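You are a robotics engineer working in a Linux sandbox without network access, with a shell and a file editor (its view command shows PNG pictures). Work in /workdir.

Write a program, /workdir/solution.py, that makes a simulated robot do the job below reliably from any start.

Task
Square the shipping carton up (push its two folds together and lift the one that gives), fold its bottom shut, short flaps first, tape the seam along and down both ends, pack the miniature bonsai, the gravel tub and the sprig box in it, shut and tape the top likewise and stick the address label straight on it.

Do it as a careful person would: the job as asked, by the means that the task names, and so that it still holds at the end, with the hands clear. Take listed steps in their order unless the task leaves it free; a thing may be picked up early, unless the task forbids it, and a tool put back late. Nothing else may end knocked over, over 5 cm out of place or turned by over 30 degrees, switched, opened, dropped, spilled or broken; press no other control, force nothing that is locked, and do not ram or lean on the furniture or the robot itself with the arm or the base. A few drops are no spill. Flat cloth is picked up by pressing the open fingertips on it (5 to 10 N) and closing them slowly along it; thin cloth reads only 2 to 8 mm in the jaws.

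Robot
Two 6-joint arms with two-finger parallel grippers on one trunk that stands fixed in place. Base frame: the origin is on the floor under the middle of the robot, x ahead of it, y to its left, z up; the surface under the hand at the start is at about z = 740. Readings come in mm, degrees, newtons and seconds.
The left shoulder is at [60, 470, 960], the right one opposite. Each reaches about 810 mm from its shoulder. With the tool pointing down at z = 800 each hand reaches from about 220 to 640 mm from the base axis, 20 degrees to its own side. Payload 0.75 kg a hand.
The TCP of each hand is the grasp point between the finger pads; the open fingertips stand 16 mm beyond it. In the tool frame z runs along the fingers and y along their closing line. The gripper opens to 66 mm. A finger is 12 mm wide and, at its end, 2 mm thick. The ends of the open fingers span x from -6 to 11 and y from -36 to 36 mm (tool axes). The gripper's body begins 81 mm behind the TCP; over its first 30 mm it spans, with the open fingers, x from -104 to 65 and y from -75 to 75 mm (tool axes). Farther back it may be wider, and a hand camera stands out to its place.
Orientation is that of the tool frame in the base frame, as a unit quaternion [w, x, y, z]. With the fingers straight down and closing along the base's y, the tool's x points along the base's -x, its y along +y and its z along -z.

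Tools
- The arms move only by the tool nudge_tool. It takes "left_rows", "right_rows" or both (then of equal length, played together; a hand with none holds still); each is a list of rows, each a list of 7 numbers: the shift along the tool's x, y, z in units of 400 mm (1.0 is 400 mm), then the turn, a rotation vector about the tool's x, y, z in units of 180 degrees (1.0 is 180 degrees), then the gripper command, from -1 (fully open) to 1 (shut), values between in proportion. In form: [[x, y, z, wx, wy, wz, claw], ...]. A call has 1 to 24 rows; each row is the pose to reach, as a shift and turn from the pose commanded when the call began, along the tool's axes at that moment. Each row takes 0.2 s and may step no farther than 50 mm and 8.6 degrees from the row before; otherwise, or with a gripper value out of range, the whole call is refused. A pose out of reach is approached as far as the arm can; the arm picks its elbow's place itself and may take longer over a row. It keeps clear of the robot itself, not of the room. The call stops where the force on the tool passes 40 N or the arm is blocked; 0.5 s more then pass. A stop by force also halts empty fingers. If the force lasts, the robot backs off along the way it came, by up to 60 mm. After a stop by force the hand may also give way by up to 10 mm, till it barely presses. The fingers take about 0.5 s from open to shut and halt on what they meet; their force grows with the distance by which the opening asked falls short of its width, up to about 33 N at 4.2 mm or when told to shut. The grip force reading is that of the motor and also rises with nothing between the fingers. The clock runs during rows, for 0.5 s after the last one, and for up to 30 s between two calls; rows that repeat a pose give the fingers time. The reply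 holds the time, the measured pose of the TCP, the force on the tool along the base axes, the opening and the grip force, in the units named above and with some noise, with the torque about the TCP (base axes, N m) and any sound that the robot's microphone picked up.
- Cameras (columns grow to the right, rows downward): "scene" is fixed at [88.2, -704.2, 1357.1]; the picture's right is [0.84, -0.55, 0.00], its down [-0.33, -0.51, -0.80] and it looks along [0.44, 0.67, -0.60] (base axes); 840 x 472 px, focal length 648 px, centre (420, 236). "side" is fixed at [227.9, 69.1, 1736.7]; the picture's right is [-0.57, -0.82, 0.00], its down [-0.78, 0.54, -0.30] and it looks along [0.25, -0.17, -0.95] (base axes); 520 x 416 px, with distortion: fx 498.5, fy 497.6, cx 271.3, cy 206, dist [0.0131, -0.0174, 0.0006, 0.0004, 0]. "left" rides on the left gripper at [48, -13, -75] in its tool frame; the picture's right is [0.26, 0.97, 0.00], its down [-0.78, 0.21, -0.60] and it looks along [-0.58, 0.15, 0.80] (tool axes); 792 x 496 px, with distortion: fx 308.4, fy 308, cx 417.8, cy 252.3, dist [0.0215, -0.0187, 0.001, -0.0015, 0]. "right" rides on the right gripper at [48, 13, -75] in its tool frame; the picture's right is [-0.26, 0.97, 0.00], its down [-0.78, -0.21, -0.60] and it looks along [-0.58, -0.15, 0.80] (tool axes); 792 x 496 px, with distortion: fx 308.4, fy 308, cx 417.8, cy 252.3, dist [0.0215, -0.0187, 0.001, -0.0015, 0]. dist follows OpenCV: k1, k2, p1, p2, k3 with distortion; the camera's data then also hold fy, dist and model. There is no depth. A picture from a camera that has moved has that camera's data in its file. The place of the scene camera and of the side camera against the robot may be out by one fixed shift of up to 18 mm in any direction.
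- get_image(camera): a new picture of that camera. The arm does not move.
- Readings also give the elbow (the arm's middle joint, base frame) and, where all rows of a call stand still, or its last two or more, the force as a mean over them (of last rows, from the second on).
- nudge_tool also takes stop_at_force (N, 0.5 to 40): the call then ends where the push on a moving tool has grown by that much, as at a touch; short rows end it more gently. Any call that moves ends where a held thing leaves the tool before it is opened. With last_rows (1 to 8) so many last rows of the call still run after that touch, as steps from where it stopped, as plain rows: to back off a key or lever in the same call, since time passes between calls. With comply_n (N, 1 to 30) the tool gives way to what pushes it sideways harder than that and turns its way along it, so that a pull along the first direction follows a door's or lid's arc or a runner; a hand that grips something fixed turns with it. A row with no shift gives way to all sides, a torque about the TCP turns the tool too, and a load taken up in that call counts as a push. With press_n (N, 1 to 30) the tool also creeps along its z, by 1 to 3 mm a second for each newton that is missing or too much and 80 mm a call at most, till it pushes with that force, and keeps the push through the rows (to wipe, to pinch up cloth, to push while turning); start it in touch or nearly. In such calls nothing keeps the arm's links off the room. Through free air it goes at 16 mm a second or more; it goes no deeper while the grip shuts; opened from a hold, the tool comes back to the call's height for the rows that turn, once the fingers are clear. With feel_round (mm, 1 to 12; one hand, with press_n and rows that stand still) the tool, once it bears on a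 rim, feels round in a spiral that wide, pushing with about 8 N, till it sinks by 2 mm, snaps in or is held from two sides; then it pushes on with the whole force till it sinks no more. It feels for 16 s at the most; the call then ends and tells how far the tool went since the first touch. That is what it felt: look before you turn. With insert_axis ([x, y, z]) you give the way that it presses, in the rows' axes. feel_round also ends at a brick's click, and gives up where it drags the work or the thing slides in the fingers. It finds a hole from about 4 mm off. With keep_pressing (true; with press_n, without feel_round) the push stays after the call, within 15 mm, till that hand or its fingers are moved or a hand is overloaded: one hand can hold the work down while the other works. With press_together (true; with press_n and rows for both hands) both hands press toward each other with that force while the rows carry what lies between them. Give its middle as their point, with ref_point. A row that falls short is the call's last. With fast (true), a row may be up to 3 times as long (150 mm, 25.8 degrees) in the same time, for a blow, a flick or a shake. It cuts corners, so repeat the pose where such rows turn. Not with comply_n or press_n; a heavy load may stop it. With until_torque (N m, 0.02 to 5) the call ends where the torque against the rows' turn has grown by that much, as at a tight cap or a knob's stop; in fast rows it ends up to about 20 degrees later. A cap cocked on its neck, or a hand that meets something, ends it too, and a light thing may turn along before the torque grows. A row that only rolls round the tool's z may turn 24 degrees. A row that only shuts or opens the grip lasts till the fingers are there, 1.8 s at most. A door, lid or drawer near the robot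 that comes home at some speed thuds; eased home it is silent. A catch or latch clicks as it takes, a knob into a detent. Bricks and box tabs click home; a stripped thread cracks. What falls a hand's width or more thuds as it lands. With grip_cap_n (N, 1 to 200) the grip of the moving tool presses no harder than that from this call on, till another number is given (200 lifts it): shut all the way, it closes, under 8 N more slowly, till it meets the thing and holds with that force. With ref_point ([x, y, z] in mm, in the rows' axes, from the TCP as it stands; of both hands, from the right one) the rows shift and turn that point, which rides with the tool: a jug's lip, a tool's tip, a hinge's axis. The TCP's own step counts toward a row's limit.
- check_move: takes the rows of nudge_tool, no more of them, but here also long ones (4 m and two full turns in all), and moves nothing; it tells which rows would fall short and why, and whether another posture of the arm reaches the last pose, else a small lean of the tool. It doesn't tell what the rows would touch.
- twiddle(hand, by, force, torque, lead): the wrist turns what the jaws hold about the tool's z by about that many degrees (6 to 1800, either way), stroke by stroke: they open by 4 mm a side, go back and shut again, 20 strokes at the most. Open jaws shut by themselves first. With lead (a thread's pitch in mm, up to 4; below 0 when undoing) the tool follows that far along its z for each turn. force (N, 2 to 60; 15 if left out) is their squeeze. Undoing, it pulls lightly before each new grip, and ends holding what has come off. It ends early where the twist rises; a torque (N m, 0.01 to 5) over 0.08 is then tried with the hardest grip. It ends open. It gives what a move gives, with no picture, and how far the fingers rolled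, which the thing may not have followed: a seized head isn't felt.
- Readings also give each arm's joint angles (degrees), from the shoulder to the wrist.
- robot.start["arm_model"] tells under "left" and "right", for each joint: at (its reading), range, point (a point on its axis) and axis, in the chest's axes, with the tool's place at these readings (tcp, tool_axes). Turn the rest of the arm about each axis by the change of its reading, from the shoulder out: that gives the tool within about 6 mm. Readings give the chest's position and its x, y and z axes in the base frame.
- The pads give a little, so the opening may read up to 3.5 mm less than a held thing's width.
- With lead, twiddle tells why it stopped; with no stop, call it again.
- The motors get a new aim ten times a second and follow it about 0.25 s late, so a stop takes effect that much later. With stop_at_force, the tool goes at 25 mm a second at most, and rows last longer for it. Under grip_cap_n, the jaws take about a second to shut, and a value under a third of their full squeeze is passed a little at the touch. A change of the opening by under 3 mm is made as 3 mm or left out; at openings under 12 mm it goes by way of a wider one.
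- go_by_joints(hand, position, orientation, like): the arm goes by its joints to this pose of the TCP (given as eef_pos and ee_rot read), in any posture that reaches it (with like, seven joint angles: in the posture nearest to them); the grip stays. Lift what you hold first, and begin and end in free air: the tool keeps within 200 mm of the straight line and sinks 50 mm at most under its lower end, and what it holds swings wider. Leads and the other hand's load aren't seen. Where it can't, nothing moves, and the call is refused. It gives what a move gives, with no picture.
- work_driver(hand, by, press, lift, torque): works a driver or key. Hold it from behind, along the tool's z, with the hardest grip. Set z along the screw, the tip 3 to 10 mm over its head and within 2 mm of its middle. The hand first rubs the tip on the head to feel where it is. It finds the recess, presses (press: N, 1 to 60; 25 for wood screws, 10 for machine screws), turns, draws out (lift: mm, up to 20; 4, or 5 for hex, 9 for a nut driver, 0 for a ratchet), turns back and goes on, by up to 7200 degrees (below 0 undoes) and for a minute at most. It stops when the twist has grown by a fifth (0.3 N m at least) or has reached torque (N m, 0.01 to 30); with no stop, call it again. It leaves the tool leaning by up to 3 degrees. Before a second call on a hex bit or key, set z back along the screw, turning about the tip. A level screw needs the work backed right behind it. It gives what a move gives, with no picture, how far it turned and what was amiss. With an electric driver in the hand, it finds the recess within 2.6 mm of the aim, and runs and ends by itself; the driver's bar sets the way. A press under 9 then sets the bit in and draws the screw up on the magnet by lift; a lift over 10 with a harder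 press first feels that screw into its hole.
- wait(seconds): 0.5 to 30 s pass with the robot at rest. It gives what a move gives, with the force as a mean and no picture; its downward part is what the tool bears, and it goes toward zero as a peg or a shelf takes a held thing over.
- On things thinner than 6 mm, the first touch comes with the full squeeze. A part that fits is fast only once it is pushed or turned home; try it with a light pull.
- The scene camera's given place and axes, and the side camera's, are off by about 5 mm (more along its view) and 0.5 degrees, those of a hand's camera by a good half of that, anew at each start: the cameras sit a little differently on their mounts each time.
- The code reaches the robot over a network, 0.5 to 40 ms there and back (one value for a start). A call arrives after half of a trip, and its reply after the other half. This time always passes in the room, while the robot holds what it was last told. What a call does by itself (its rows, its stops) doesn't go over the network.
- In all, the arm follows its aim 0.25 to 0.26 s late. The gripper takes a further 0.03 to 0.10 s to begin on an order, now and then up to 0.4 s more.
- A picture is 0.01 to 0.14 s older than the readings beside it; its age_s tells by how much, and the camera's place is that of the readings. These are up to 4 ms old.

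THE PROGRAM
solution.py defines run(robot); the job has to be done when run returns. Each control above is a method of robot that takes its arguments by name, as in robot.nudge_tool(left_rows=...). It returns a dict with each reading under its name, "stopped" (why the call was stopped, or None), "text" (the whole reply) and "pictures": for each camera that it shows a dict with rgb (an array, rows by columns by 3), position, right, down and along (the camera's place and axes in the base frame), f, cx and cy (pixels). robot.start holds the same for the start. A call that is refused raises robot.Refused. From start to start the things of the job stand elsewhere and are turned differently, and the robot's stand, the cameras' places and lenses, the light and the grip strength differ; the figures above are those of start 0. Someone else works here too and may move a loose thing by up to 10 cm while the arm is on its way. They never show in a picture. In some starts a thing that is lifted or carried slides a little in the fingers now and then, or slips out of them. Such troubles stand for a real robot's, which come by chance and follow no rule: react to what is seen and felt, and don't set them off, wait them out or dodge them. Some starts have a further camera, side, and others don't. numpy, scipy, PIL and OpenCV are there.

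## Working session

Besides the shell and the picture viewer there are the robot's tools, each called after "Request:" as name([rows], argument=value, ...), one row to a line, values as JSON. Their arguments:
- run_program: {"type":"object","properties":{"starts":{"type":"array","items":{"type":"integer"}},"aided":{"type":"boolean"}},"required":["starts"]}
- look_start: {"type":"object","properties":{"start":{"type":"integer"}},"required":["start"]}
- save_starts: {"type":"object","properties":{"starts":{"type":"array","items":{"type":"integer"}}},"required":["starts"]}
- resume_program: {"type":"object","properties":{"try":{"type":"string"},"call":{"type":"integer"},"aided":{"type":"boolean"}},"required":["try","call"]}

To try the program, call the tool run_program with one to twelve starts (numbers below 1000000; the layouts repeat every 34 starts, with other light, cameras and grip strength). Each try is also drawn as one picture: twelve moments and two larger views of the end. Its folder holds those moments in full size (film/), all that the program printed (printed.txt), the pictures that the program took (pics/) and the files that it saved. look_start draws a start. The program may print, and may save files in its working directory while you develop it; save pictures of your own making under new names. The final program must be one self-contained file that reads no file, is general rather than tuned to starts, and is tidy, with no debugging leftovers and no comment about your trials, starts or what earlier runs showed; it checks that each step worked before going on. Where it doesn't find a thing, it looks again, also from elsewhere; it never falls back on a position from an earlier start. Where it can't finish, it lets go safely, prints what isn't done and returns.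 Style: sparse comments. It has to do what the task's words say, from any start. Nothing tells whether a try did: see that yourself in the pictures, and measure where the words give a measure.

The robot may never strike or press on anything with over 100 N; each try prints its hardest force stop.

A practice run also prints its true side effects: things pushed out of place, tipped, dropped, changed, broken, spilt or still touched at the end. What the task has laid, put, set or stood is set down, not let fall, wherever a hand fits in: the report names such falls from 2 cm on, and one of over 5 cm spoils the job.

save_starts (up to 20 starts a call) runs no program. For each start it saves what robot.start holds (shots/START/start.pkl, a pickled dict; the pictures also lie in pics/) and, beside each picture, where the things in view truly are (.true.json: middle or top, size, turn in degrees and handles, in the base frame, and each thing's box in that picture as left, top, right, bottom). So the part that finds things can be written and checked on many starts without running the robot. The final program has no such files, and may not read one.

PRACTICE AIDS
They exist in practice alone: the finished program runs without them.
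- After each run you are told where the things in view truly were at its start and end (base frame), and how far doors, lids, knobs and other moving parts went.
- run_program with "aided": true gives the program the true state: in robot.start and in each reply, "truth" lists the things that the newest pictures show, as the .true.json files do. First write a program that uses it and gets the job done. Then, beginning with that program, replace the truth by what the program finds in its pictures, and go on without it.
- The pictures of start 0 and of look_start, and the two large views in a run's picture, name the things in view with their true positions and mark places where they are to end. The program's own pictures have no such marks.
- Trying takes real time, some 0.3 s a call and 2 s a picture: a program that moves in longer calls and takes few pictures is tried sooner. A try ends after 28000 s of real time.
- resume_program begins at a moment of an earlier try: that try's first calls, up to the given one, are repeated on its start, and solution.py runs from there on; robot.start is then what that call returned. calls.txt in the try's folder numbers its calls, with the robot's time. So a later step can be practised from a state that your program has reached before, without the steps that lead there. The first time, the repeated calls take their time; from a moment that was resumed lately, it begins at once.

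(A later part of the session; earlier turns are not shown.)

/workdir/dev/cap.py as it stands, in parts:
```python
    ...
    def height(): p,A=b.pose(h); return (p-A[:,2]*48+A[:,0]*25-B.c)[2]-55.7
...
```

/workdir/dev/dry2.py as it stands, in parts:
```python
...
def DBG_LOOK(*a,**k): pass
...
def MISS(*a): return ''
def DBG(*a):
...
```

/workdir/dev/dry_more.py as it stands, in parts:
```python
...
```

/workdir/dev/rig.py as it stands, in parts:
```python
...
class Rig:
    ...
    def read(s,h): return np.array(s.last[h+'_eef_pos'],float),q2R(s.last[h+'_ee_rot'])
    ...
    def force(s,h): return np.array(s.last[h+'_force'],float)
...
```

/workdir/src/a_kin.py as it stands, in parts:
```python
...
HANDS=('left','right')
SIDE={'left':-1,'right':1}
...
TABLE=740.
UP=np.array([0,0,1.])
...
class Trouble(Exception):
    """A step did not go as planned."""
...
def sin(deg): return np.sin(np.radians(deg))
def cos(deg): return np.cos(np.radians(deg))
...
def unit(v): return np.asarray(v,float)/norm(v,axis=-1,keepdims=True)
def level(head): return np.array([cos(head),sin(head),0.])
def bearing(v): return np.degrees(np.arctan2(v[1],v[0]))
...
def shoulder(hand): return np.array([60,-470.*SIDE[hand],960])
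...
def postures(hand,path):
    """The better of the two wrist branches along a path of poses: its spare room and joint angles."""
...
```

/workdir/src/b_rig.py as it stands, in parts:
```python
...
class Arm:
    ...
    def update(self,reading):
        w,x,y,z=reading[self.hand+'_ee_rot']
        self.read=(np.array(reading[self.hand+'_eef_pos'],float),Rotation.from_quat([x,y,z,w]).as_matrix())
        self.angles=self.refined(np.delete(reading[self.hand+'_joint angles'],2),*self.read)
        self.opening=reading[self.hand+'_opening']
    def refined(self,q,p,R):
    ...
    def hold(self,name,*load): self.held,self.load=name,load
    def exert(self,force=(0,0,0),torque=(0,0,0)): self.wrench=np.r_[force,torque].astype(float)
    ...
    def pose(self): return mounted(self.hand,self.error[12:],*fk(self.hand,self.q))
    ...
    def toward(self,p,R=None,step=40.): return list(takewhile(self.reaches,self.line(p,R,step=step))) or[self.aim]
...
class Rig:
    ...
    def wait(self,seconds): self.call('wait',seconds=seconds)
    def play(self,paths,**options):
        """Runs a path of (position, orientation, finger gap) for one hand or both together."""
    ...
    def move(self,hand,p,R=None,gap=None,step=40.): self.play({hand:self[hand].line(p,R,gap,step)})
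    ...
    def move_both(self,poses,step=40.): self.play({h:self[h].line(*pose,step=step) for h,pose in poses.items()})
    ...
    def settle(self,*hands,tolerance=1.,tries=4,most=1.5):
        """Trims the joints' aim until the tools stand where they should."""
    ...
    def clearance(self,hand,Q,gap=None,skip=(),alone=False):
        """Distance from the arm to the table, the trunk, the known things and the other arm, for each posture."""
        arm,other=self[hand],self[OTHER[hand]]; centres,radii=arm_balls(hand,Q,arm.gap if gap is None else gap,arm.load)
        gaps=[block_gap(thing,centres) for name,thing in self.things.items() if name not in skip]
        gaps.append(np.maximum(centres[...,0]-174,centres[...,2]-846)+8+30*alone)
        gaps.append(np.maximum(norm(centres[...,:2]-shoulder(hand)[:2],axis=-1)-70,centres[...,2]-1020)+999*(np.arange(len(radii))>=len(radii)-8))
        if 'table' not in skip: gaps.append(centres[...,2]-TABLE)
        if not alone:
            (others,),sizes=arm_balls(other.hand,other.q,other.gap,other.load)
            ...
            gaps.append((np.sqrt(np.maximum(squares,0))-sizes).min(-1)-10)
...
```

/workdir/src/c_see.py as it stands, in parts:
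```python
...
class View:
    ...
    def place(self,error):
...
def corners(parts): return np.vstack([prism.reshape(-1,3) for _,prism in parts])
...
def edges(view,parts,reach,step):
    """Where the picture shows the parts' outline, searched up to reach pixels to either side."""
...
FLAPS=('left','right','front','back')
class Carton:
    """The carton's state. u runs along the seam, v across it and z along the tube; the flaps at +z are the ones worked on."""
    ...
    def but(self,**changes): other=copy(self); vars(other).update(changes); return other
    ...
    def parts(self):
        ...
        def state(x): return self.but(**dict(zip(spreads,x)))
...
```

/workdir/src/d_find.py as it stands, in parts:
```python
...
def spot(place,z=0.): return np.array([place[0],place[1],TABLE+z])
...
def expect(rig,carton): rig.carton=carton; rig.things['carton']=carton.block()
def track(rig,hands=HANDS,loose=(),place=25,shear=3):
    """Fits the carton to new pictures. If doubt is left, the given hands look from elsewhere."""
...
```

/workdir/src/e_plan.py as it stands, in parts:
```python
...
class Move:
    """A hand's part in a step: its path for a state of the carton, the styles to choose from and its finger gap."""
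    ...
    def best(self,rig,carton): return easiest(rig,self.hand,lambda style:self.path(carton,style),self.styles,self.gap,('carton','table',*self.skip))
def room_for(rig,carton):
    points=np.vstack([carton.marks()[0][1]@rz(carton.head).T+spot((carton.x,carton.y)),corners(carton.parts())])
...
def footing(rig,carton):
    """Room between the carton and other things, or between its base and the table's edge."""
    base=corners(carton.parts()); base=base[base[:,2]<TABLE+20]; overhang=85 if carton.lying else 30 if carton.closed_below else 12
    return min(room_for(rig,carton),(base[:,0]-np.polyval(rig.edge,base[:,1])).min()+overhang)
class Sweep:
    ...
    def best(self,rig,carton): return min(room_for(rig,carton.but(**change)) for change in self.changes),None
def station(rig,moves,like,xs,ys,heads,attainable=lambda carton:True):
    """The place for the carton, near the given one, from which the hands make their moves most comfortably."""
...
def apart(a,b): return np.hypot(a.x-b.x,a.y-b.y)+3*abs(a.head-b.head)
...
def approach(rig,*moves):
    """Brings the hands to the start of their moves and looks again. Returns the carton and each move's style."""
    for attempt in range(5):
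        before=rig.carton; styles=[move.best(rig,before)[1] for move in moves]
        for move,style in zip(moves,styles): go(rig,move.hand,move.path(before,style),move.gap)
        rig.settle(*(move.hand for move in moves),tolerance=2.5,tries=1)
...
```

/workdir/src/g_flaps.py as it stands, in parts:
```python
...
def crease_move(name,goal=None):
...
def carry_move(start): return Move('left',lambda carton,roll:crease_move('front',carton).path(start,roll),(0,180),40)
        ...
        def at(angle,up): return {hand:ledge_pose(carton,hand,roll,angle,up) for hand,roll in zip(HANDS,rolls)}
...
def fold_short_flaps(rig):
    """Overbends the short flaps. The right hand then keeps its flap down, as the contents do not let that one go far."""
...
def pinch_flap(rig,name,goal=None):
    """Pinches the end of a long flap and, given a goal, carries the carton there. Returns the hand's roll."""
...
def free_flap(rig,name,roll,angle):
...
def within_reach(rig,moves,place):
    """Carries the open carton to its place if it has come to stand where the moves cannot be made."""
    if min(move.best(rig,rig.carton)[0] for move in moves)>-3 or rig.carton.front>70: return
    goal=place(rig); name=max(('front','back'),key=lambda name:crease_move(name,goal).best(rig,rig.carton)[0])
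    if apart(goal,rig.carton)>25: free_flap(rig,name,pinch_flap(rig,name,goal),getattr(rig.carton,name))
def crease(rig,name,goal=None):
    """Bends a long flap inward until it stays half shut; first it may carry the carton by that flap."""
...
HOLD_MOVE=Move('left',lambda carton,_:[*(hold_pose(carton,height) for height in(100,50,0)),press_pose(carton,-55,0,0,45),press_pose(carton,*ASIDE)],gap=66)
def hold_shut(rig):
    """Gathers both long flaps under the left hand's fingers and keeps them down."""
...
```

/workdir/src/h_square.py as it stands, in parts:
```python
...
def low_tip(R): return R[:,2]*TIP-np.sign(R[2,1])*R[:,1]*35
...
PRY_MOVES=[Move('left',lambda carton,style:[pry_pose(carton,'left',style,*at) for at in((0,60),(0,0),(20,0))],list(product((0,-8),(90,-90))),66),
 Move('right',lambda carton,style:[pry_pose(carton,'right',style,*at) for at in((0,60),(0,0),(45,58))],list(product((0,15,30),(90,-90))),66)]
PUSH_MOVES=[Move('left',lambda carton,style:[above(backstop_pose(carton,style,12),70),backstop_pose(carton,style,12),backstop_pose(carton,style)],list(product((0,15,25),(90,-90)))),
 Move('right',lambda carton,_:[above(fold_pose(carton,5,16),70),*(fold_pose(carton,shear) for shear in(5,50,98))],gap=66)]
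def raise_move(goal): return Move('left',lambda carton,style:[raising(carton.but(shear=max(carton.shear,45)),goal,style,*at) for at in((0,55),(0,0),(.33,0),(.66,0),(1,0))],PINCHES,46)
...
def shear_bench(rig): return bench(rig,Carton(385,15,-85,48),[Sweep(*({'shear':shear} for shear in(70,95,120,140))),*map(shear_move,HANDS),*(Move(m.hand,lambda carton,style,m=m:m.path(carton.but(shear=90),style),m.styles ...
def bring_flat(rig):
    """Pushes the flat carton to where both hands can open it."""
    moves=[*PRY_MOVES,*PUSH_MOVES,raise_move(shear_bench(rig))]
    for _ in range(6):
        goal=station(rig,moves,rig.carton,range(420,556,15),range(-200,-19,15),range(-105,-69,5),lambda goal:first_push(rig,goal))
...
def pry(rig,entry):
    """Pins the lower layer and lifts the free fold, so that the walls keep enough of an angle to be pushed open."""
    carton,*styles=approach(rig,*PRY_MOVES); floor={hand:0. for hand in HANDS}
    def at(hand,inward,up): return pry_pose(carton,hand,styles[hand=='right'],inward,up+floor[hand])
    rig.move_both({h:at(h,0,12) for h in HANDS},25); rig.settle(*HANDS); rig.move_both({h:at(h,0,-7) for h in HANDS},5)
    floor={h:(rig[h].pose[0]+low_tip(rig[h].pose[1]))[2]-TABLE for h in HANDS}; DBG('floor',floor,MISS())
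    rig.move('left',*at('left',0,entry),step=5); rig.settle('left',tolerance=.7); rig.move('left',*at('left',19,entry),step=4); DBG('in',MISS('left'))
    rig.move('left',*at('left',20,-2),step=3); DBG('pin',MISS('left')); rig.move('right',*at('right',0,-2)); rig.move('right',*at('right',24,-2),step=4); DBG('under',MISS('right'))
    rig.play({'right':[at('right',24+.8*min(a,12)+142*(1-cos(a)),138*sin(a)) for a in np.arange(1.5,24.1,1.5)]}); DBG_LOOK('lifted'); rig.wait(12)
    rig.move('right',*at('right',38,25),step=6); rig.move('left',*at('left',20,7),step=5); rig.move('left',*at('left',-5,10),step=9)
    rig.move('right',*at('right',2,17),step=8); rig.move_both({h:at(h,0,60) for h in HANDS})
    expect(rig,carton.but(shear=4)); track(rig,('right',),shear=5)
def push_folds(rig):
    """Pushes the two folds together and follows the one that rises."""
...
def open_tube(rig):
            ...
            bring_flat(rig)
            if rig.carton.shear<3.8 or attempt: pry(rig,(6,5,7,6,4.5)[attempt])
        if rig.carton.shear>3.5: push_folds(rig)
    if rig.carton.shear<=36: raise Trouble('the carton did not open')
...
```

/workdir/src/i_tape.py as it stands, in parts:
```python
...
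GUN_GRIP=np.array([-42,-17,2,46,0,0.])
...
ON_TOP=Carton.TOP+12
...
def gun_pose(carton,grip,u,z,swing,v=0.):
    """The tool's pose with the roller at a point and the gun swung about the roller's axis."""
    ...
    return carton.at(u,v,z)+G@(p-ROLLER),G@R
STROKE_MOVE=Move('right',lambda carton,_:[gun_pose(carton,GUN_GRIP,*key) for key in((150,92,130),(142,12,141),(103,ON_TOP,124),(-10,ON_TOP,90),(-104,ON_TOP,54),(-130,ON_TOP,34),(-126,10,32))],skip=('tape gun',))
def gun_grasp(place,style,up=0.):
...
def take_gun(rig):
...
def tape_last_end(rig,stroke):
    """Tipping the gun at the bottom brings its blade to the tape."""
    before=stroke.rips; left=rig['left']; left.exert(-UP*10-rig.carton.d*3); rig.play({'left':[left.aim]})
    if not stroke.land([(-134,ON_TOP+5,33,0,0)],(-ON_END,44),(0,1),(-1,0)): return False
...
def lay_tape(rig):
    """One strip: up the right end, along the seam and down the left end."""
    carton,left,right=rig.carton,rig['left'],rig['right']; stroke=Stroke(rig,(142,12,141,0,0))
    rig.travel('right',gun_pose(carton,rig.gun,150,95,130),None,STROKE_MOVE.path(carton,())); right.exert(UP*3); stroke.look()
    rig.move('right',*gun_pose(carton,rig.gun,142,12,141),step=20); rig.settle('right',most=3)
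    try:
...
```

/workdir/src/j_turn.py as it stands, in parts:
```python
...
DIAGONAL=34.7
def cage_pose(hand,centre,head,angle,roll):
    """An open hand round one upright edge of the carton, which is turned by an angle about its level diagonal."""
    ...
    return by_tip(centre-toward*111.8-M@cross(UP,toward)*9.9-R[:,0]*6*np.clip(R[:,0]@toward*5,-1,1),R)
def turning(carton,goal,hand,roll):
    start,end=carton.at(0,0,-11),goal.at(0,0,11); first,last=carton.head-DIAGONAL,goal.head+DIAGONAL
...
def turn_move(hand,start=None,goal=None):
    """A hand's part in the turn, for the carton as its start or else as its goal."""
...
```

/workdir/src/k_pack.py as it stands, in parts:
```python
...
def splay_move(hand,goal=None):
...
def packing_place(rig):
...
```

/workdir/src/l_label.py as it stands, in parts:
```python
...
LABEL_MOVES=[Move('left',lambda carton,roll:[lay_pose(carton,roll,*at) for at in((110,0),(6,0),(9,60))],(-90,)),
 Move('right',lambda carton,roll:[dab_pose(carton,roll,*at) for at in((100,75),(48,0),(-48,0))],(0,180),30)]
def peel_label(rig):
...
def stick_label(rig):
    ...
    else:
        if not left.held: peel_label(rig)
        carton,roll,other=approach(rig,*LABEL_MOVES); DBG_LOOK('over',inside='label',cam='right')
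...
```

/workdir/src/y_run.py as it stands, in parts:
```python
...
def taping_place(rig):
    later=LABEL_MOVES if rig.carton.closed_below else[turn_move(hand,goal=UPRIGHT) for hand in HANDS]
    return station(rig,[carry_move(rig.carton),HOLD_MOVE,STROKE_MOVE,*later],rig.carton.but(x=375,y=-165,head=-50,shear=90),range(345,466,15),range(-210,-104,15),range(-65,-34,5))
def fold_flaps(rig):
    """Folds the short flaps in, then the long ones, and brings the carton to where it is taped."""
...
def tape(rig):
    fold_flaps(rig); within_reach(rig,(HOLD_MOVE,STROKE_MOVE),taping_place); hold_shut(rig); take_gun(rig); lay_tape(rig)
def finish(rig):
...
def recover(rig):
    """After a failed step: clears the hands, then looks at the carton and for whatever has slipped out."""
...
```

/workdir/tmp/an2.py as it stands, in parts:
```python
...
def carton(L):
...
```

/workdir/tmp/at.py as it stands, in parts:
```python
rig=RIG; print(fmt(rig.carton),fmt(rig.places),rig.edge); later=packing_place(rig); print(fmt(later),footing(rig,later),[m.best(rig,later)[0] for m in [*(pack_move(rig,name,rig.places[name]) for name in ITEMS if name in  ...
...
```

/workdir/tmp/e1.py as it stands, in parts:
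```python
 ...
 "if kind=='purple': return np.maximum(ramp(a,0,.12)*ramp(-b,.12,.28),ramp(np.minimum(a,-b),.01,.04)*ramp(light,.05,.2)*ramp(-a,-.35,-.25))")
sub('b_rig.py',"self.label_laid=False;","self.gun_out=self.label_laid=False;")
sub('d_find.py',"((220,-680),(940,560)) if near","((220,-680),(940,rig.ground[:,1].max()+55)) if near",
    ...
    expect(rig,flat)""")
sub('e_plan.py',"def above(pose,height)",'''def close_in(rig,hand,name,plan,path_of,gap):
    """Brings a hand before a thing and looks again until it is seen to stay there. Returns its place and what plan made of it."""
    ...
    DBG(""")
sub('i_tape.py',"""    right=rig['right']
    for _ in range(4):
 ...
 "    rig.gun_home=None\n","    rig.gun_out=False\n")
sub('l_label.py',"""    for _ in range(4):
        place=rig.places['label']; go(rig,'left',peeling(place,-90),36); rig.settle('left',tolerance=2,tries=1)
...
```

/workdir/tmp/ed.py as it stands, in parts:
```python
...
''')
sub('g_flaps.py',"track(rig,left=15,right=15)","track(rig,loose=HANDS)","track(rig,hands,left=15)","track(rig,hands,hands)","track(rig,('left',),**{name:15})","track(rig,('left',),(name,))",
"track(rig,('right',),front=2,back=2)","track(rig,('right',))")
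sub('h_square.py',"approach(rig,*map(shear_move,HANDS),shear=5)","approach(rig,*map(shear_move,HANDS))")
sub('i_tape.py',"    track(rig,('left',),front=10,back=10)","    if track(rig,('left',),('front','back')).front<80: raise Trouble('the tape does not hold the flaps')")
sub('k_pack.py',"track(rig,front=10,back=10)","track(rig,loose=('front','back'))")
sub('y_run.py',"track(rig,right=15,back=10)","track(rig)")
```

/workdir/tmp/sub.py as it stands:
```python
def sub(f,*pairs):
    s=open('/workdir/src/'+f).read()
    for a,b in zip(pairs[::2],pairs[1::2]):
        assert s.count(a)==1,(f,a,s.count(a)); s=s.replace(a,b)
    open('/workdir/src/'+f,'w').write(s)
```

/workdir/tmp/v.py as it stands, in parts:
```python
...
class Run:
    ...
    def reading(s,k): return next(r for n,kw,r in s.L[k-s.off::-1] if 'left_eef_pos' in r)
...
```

```bash
cd /workdir/tmp && cat > e2.py <<'E'
from sub import sub
sub('b_rig.py',"self.opening=reading[self.hand+'_opening']","self.opening=reading[self.hand+'_opening']; self.force=np.array(reading[self.hand+'_force'],float)",
 "shoulder(hand)[:2],axis=-1)-70","shoulder(hand)[:2],axis=-1)-105")
sub('h_square.py','''"""Pins the lower layer and lifts the free fold, so that the walls keep enough of an angle to be pushed open."""''',
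 '''"""Pins the lower layer and lifts the free fold, so that the walls keep enough of an angle to be pushed open. Returns the entry height for another try."""''',
"""    floor={h:(rig[h].pose[0]+low_tip(rig[h].pose[1]))[2]-TABLE for h in HANDS}; DBG('floor',floor,MISS())
""","""    floor={h:height(h) for h in HANDS}; DBG('floor',floor,MISS())
""",
"    rig.move_both({h:at(h,0,12)","    def height(hand): p,R=rig[hand].pose; return (p+low_tip(R))[2]-TABLE-floor[hand]\n    rig.move_both({h:at(h,0,12)",
"""    rig.move('left',*at('left',20,-2),step=3); DBG('pin',MISS('left')); rig.move('right',*at('right',0,-2)); rig.move('right',*at('right',24,-2),step=4); DBG('under',MISS('right'))
    rig.play({'right':[at('right',24+.8*min(a,12)+142*(1-cos(a)),138*sin(a)) for a in np.arange(1.5,24.1,1.5)]}); DBG_LOOK('lifted'); rig.wait(12)
    rig.move('right',*at('right',38,25),step=6); rig.move('left',*at('left',20,7),step=5); rig.move('left',*at('left',-5,10),step=9)
    rig.move('right',*at('right',2,17),step=8); rig.move_both({h:at(h,0,60) for h in HANDS})
    expect(rig,carton.but(shear=4)); track(rig,('right',),shear=5)
""","""    for up in(3,-2):
        if height('left')<8.5 or up>0: rig.move('left',*at('left',20,up),step=3); DBG('pin',height('left'))
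    pinned=height('left'); between=1.8<pinned<6.5
    if between:
        rig.move('right',*at('right',0,-2)); rig.move('right',*at('right',24,-2),step=4); DBG('under',MISS('right'))
        rig.play({'right':[at('right',24+.8*min(a,12)+142*(1-cos(a)),138*sin(a)) for a in np.arange(1.5,24.1,1.5)]}); DBG_LOOK('lifted'); rig.wait(12)
        rig.move('right',*at('right',38,25),step=6)
    rig.move('left',*at('left',20,pinned+3.5),step=5); rig.move('left',*at('left',-5,pinned+6.5),step=9)
    rig.move('right',*at('right',2,17),step=8); rig.move_both({h:at(h,0,60) for h in HANDS})
    expect(rig,carton.but(shear=2+2*between)); track(rig,('right',),shear=5)
    return entry if between else entry+2*np.sign(4-pinned)
""",
'''def bring_flat(rig):
    """Pushes the flat carton to where both hands can open it."""
    moves=[*PRY_MOVES,*PUSH_MOVES,raise_move(shear_bench(rig))]
''','''def bring_flat(rig):
    """Pushes the flat carton to where both hands can open it."""
    moves=[*PRY_MOVES,*PUSH_MOVES,raise_move(shear_bench(rig))]
''',
"""    for attempt in range(5):
        if rig.carton.shear>36: return
""","""    entry=6
    for attempt in range(6):
        if rig.carton.shear>36: return
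""",
"""or attempt: pry(rig,(6,5,7,6,4.5)[attempt])
""","""or attempt: entry=pry(rig,entry)
            if not can_make(rig,PUSH_MOVES): bring_flat(rig)
""")
sub('e_plan.py',"def room_for(","def can_make(rig,moves): return all(move.best(rig,rig.carton)[0]>-3 for move in moves)\ndef room_for(")
sub('g_flaps.py','''    """Carries the open carton to its place if it has come to stand where the moves cannot be made."""
    if min(move.best(rig,rig.carton)[0] for move in moves)>-3 or rig.carton.front>70: return
    goal=place(rig); name=max(('front','back'),key=lambda name:crease_move(name,goal).best(rig,rig.carton)[0])
    if apart(goal,rig.carton)>25: free_flap(rig,name,pinch_flap(rig,name,goal),getattr(rig.carton,name))
''','''    """Brings the carton to its place if it has come to stand where the moves cannot be made."""
    if can_make(rig,moves): return
    goal=place(rig)
    if apart(goal,rig.carton)<12: return
    if rig.carton.front>70: return carry_caged(rig,goal)
    name=max(('front','back'),key=lambda name:crease_move(name,goal).best(rig,rig.carton)[0])
    free_flap(rig,name,pinch_flap(rig,name,goal),getattr(rig.carton,name))
''')
sub('i_tape.py',"""STROKE_MOVE=Move('right',lambda carton,_:[gun_pose(carton,GUN_GRIP,*key) for key in((150,92,130),(142,12,141),(103,ON_TOP,124),(-10,ON_TOP,90),(-104,ON_TOP,54),(-130,ON_TOP,34),(-126,10,32))],skip=('tape gun',))""",
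"""def stroke_path(carton,grip): return [gun_pose(carton,grip,*key) for key in((150,92,130),(142,12,141),(103,ON_TOP,124),(-10,ON_TOP,90),(-104,ON_TOP,54),(-134,ON_TOP+5,33),(-126,10,32))]
def stroke_move(pitch): return Move('right',lambda carton,_:stroke_path(carton,np.r_[GUN_GRIP[:3],pitch,0,0]),skip=('tape gun',))
STROKE_MOVES=[stroke_move(33),stroke_move(48)]""",
"STROKE_MOVE.path(carton,())","stroke_path(carton,rig.gun)",
"left.exert(-UP*10-rig.carton.d*3); rig.play","left.exert(-UP*np.clip(28-left.force[2],10,17)-rig.carton.d*3); rig.play")
sub('y_run.py',"later=LABEL_MOVES if rig.carton.closed_below else[turn_move(hand,goal=UPRIGHT) for hand in HANDS]",
 "carrying=[cage_move(hand,start=rig.carton) for hand in HANDS] if rig.carton.front>70 else[carry_move(rig.carton)]\n    later=LABEL_MOVES if rig.carton.closed_below else[cage_move(hand,goal=UPRIGHT) for hand in HANDS]",
 "[carry_move(rig.carton),HOLD_MOVE,STROKE_MOVE,*later],rig.carton.but(x=375,y=-165,","[*carrying,HOLD_MOVE,*STROKE_MOVES,*later],rig.carton.but(x=380,y=-175,",
 "    fold_flaps(rig); within_reach(rig,(HOLD_MOVE,STROKE_MOVE),taping_place); hold_shut(rig); take_gun(rig); lay_tape(rig)",
 "    fold_flaps(rig); within_reach(rig,(HOLD_MOVE,*STROKE_MOVES),taping_place); hold_shut(rig)\n    if min(move.best(rig,rig.carton)[0] for move in STROKE_MOVES)<-7: raise Trouble('the carton has slid out of reach')\n    take_gun(rig); lay_tape(rig)")
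sub('l_label.py',"        if not left.held: peel_label(rig)","        if not left.held: within_reach(rig,LABEL_MOVES,taping_place); peel_label(rig)")
s=open('/workdir/src/j_turn.py').read(); s=s[:s.index('def turning')]+'''def caged_path(carton,goal,hand,roll):
    """The hand's way while it helps to turn the carton over at the goal, or else to slide it there."""
    first,start=carton.head-DIAGONAL,carton.at(0,0,-11)
    if goal.closed_below==carton.closed_below: return [cage_pose(hand,state.at(0,0,-11),state.head-DIAGONAL,0,roll) for state in(carton.toward(goal,t) for t in np.linspace(0,1,13))]
    last,end=goal.head+DIAGONAL,goal.at(0,0,11); path=[cage_pose(hand,start+UP*z,first,0,roll) for z in(0,15,30,50)]
    for t in np.linspace(0,1,31)[1:]: path.append(cage_pose(hand,spot(start+(end-start)*t,171+30*sin(180*t)-25*t*t),first+(last-first)*t,180*t,roll))
    return path+[cage_pose(hand,end+UP*z,last,180,roll) for z in(55,35,20,10,4,0)]
def drawn_back(pose,back,up=0.): return pose[0]-level(bearing(pose[1][:,2]))*back+UP*up,pose[1]
def cage_move(hand,start=None,goal=None):
    """A hand's part in moving the shut carton, for that carton as its start or else as its goal."""
    def path(carton,roll):
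        poses=caged_path(start or carton,goal or carton,hand,roll)
        return [drawn_back(poses[0],45),*poses[::3],drawn_back(poses[-1],55,25)]
    return Move(hand,path,(180,0),56)
def carry_caged(rig,goal):
    """Moves the shut carton, holding it by two opposite upright edges."""
    carton,*rolls=approach(rig,*(cage_move(hand,goal=goal) for hand in HANDS)); paths={hand:caged_path(carton,goal,hand,roll) for hand,roll in zip(HANDS,rolls)}
    rig.move_both({h:drawn_back(paths[h][0],5) for h in HANDS},15); rig.settle(*HANDS)
    for part in([0,0,0],[1,2,3],*np.array_split(range(4,len(paths['left'])),4)):
        across=unit(paths['right'][part[-1]][0]-paths['left'][part[-1]][0])
        for hand in HANDS: rig[hand].exert(UP*.6-across*SIDE[hand]*6); rig[hand].held='carton'
        rig.play({h:[paths[h][k] for k in part] for h in HANDS}); DBG_LOOK(part[-1])
    for hand in HANDS: rig[hand].exert(); rig[hand].held=None
    rig.move_both({h:drawn_back(paths[h][-1],55,25) for h in HANDS},12); expect(rig,goal); track(rig)
UPRIGHT=Carton(385,5,-95,closed_below=True)
def turn_over(rig):
    """Turns the carton onto its taped bottom."""
    if rig.carton.closed_below: return
    within_reach(rig,[cage_move(hand,goal=UPRIGHT) for hand in HANDS],taping_place); later=packing_place(rig)
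    carry_caged(rig,station(rig,[*(cage_move(hand,start=rig.carton) for hand in HANDS),*(splay_move(hand,later) for hand in HANDS)],UPRIGHT,range(340,446,15),range(-100,51,15),range(-110,-79,5)))
'''
open('/workdir/src/j_turn.py','w').write(s)
E
python3 e2.py; cd ..; cat >> dev/dry_more.py <<'E'
_pry=pry
def pry(rig,entry):
    _pry(rig,entry); expect(rig,rig.carton.but(shear=5)); return entry
if os.environ.get('INJECT'):
    def _inj(step):
        done=[]
        def f(rig):
            if not done and rig.carton is not None: done.append(1); recover(rig)
            step(rig)
        return f
    STEPS=tuple((n,_inj(s)) for n,s in STEPS)
E
sed -i 's/if between:/if between or DBG_MOCK:/' /dev/null; (INJECT=1 python3 -u dev/dry2.py 2 > tmp/d1.txt 2>&1 & python3 -u dev/dry2.py 7 -v | grep -E 'station|ok|:[0-9]+ ' > tmp/d2.txt 2>&1; wait); cat tmp/d1.txt tmp/d2.txt | cut -c1-170
```

```text
2: The carton is packed, taped and labelled.
ok 867 calls 290 pics 1505 s, cpu 31
   station <385,15,-85.0 s48.0 0,0,0,0> 53 48,10,10,10,10,10,10,10,10
   station <495,-65,-90.0 s2.0L 0,0,0,0> 50 10,10,9.3,7.6,8
   station <495,-65,-90.0 s2.0L 0,0,0,0> 50 10,10,9.3,7.6,8
   station <495,-65,-90.0 s2.0L 0,0,0,0> 50 10,7.6,8,10,9.3
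   station <385,15,-85.0 s48.0 0,0,0,0> 53 48,10,10,10,10,10,10,10,10
   station <385,15,-85.0 s48.0 0,0,0,0> 53 48,10,10,10,10,10,10,10,10
   station <405,-180,-50.0 s90.0 86,85,0,40> 16.3 5.5,6.2,10,10,4.6,10
   station <375,70,-95.0 s90.0B 0,0,-20,-20> 35 10,10,10,8.6,10,10,10,10,10,10,10
   station <385,5,-95.0 s90.0B 0,0,0,0> 56 4.6,10,10,10
   station <375,70,-95.0 s90.0B 0,0,-20,-20> 35 10,10,10,8.6,10,10,10,10,10,10,10
   station <380,-175,-50.0 s90.0B 86,85,-20,40> 7.7 8.3,6.6,10,10,10,10
ok 616 calls 217 pics 928 s, cpu 35sed: couldn't edit /dev/null: not a regular file
```

```bash
cd /workdir && ./bd && cp -r src bak/src_1500 && (python3 -u dev/dry2.py 0:17 > tmp/d1.txt 2>&1 & python3 -u dev/dry2.py 17:34 > tmp/d2.txt 2>&1; wait); cat tmp/d1.txt tmp/d2.txt | grep -v '^ok' | grep -v 'is packed' | cut -c1-200; grep -c '^ok' tmp/d1.txt tmp/d2.txt
```

```text
31: Trouble in the step "fold the bottom flaps": there is no room for the carton
fold_flaps:13 taping_place:6 station:39 there is no room for the carton
tmp/d1.txt:17
tmp/d2.txt:16
```

```bash
cd /workdir && cat > tmp/at.py <<'E'
print(rig.edge,rig.places)
fold_short_flaps(rig); crease(rig,'back'); rig['right'].hold(None)
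C=rig.carton; mv=[carry_move(C),HOLD_MOVE,*STROKE_MOVES,*[cage_move(h,goal=UPRIGHT) for h in HANDS]]
for x,y,h in product((390,405,420,435,450),(-195,-180,-165,-150),(-55,-50,-45,-40)):
    c=C.but(x=x,y=y,head=h,shear=90); r=[footing(rig,c)]+[m.best(rig,c)[0] for m in mv]
    if min(r)>-22: print(x,y,h,np.round(r))
E
AT=5 python3 -u dev/dry2.py 31 | cut -c1-250 | head -50
```

```text
31: Traceback (most recent call last):
  File "/workdir/dev/dry2.py", line 54, in <module>
    try: run(m); print('ok',m.n,'calls',m.pics,'pics %.0f s, cpu %.0f'%(m.t,time.time()-t))
         ~~~^^^
  File "src/y_run.py", line 52, in run
    if DBG_SKIP(rig,number): continue
       ~~~~~~~~^^^^^^^^^^^^
  File "<string>", line 15, in DBG_SKIP
  File "<string>", line 1, in <module>
NameError: name 'rig' is not defined. Did you mean: 'Rig'?
```

```bash
cd /workdir && sed -i '1i rig=RIG' tmp/at.py && AT=5 python3 -u dev/dry2.py 31 | cut -c1-350 | head -50
```

```text
31: [  0. 342.] {'leaflet': array([ 840., -202., -100.]), 'tape gun': array([ 590., -520.,   -8.]), 'label': array([673., 162., -81.]), 'sprig box': array([ 440. ,  310. , -129.9]), 'gravel tub': array([390., 420.,   0.]), 'bonsai': array([550., 310.,   0.])}
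```

```bash
cd /workdir && sed -i 's/min(r)>-22/x>=420 and h in(-50,-40)/' tmp/at.py && AT=5 python3 -u dev/dry2.py 31 | cut -c1-150 | tail -24; python3 tmp/mont.py tmp/m.png 2 1 shots/31/pics/*scene.png shots/31/pics/*right.png
```

```text
420 -195 -50 [-39.  10.  -6.  -6.  10.   5.  10.]
420 -195 -40 [-43.  10.   4. -99. -99.   5.  10.]
420 -180 -50 [-39.  10.   2.  -4.  10.   5.  10.]
420 -180 -40 [-43.  10.  10. -99.  -8.   5.  10.]
420 -165 -50 [-39.  10.   4.  -2.  10.   5.  10.]
420 -165 -40 [-43.  10.  10. -99.  -7.   5.  10.]
420 -150 -50 [-39.  10.   3.  -6.  10.   5.  10.]
420 -150 -40 [-43.  10.  10. -99.  -6.   5.  10.]
435 -195 -50 [-24.   8. -99. -99.  10.   5.  10.]
435 -195 -40 [-28.  10.   0. -99. -99.   5.  10.]
435 -180 -50 [-24.   9.  -5. -99.  10.   5.  10.]
435 -180 -40 [-28.  10.  10. -99. -99.   5.  10.]
435 -165 -50 [-24.  10.   2. -99.  10.   5.  10.]
435 -165 -40 [-28.  10.  10. -99. -99.   5.  10.]
435 -150 -50 [-24.  10.   2. -99.  10.   5.  10.]
435 -150 -40 [-28.  10.  10. -99. -99.   5.  10.]
450 -195 -50 [ -9.   7. -99. -99.  10.   5.  10.]
450 -195 -40 [-13.  10.  -4. -99. -99.   5.  10.]
450 -180 -50 [ -9.   8. -99. -99.  10.   5.  10.]
450 -180 -40 [-13.  10.   6. -99. -99.   5.  10.]
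450 -165 -50 [ -9.   9.  -6. -99.  10.   5.  10.]
450 -165 -40 [-13.  10.  10. -99. -99.   5.  10.]
450 -150 -50 [ -9.  10.   1. -99.  10.   5.  10.]
450 -150 -40 [-13.  10.  10. -99. -99.   5.  10.]
```

View /workdir/tmp/m.png

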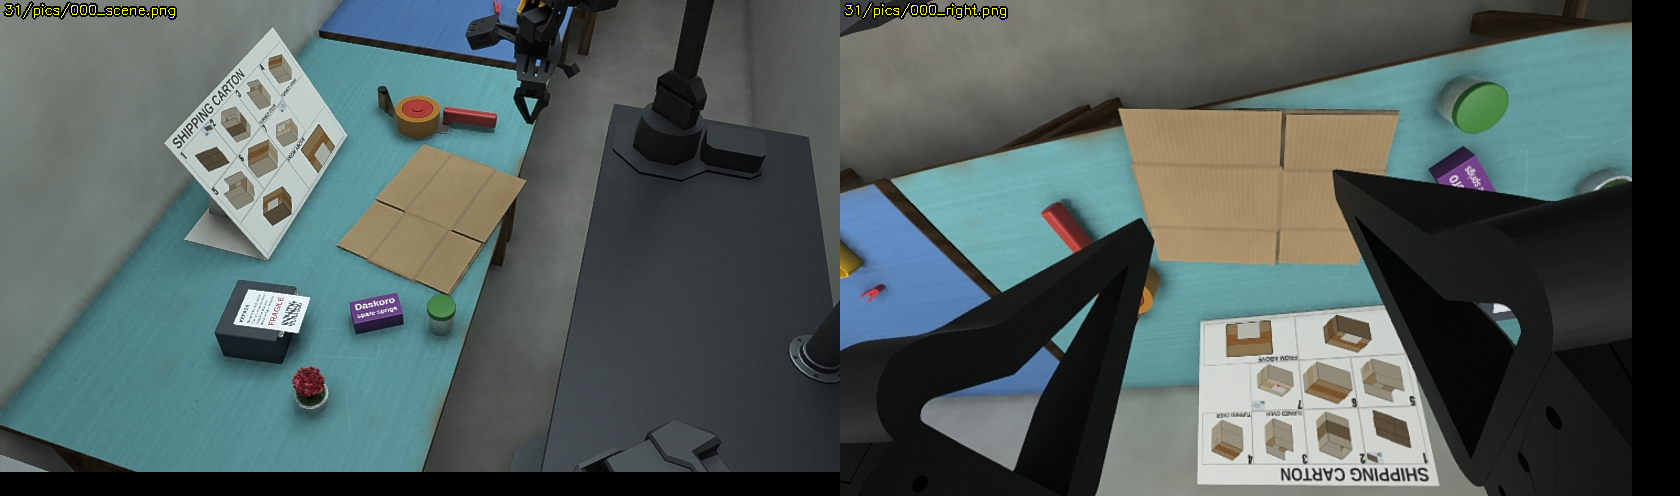

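```bash
cd /workdir/tmp && cat > t5.py <<'E'
from v import *
keys=((150,92,130),(150,92,120),(165,40,138),(160,30,141),(175,30,135),(142,12,141),(126,44,131),(133,ON_TOP+10,124),(103,ON_TOP,124),(-134,ON_TOP+5,33))
for C in (Carton(380,-175,-50),Carton(420,-165,-50),Carton(435,-165,-50),Carton(450,-165,-50),Carton(435,-165,-55),Carton(435,-165,-45),Carton(392,-157,-39)):
    for pitch in (33,48):
        g=GUN_GRIP.copy(); g[3]=pitch; print(C.x,C.y,C.head,pitch,[round(postures('right',[gun_pose(C,g,*k)])[0]) for k in keys])
E
python3 t5.py
```

```text
380 -175 -50 33 [21, 29, 21, 22, 21, 30, 38, 37, 42, 9]
380 -175 -50 48 [46, 52, 39, 37, 39, 38, 51, 53, 57, 37]
420 -165 -50 33 [-2, 6, -4, -3, -4, 10, 21, 14, 30, 3]
420 -165 -50 48 [32, 40, 30, 29, 30, 31, 43, 48, 53, 39]
435 -165 -50 33 [-99, -3, -99, -99, -99, 0, 11, 5, 21, 3]
435 -165 -50 48 [23, 31, 20, 21, 20, 28, 40, 39, 50, 39]
450 -165 -50 33 [-99, -99, -99, -99, -99, -99, 2, -5, 11, 3]
450 -165 -50 48 [13, 22, 10, 11, 10, 24, 36, 30, 46, 38]
435 -165 -55 33 [8, 14, 8, 10, 8, 22, 31, 23, 38, -99]
435 -165 -55 48 [43, 49, 35, 33, 35, 35, 46, 52, 55, 18]
435 -165 -45 33 [-99, -99, -99, -99, -99, -99, -8, -99, 3, 24]
435 -165 -45 48 [3, 13, -2, -1, -2, 12, 26, 21, 38, 46]
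392 -157 -39 33 [-99, -99, -99, -99, -99, -99, -2, -7, 10, 32]
392 -157 -39 48 [8, 18, 2, 3, 2, 16, 31, 26, 44, 47]
```

```bash
cd /workdir/tmp && cat > e3.py <<'E'
from sub import sub
sub('e_plan.py',"""    base=corners(carton.parts()); base=base[base[:,2]<TABLE+20]; overhang=85 if carton.lying else 30 if carton.closed_below else 12
""","""    if carton.lying: base,overhang=corners(carton.parts()),85
    else: base,overhang=np.array([middle+along*length*t for middle,_,along,length,_ in map(carton.wall,FLAPS) for t in(-.14,.14)]),12*carton.closed_below
""")
sub('i_tape.py',"for key in((150,92,130),","for key in((150,92,118),","gun_pose(carton,rig.gun,150,95,130)","gun_pose(carton,rig.gun,150,92,118)")
E
python3 e3.py; cd ..; (for s in 31 4; do python3 -u dev/dry2.py $s -v | grep -E 'station.*s90|^ok|Trouble'; done > tmp/d1.txt 2>&1 & for s in 8 2; do python3 -u dev/dry2.py $s -v | grep -E 'station.*s90|^ok|Trouble'; done > tmp/d2.txt 2>&1; wait); cat tmp/d1.txt tmp/d2.txt | cut -c1-170; ./bd
```

```text
   station <435,-165,-50.0 s90.0 86,85,0,40> 5.1 -1.5,1.8,10,10,4.6,10
   station <435,100,-85.0 s90.0B 0,0,-20,-20> 26 10,9,8.4,10,10,8.8,10,10,10,10,10
   station <430,-40,-95.0 s90.0B 0,0,0,0> 21 8.8,9,10,9
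   station <435,100,-85.0 s90.0B 0,0,-20,-20> 26 10,9,8.4,10,10,8.8,10,10,10,10,10
   station <435,-180,-50.0 s90.0B 86,85,-20,40> 17.1 5,2.8,8.4,10,5.8,10
ok 649 calls 213 pics 902 s, cpu 27
   station <405,-180,-50.0 s90.0 86,85,0,40> 12.1 10,6.2,10,10,4.6,10
   station <375,25,-80.0 s90.0B 0,0,-20,-20> 1.1 1.6,10,0.4,10,10,10,10,10,10,10,10
   station <385,5,-95.0 s90.0B 0,0,0,0> 12.9 4.6,10,10,10
   station <375,25,-80.0 s90.0B 0,0,-20,-20> 1.1 1.6,10,0.4,10,10,10,10,10,10,10,10
   station <380,-175,-50.0 s90.0B 86,85,-20,40> -0.9 0.4,6.6,10,10,10,10
ok 635 calls 219 pics 922 s, cpu 35
   station <405,-180,-50.0 s90.0 86,85,0,40> 5.1 10,6.2,10,10,4.6,10
   station <390,40,-85.0 s90.0B 0,0,-20,-20> 10.9 3.8,3.9,10,8.8,10,10,10,10,10,10,10
   station <385,5,-95.0 s90.0B 0,0,0,0> 5.9 4.6,10,10,10
   station <390,40,-85.0 s90.0B 0,0,-20,-20> 10.9 3.8,3.9,10,8.8,10,10,10,10,10,10,10
   station <405,-180,-50.0 s90.0B 86,85,-20,40> 17.1 3.9,5.3,10,10,8.6,10
ok 656 calls 219 pics 931 s, cpu 25
   station <380,-175,-50.0 s90.0 86,85,0,40> 39 7.7,10,9.5,10,4.6,10
   station <360,100,-100.0 s90.0B 0,0,-20,-20> 25 10,10,10,10,10,10,10,10,10,10,10
   station <385,5,-95.0 s90.0B 0,0,0,0> 34 4.6,10,10,10
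   station <360,100,-100.0 s90.0B 0,0,-20,-20> 25 10,10,10,10,10,10,10,10,10,10,10
   station <380,-175,-50.0 s90.0B 86,85,-20,40> 51 8.3,6.6,10,10,10,10
ok 634 calls 215 pics 964 s, cpu 26
```

```bash
cd /workdir && sed -i 's/if apart(goal,rig.carton)<12: return/if apart(goal,rig.carton)<5: return/' src/g_flaps.py && ./bd
```

```text
(no output)
```

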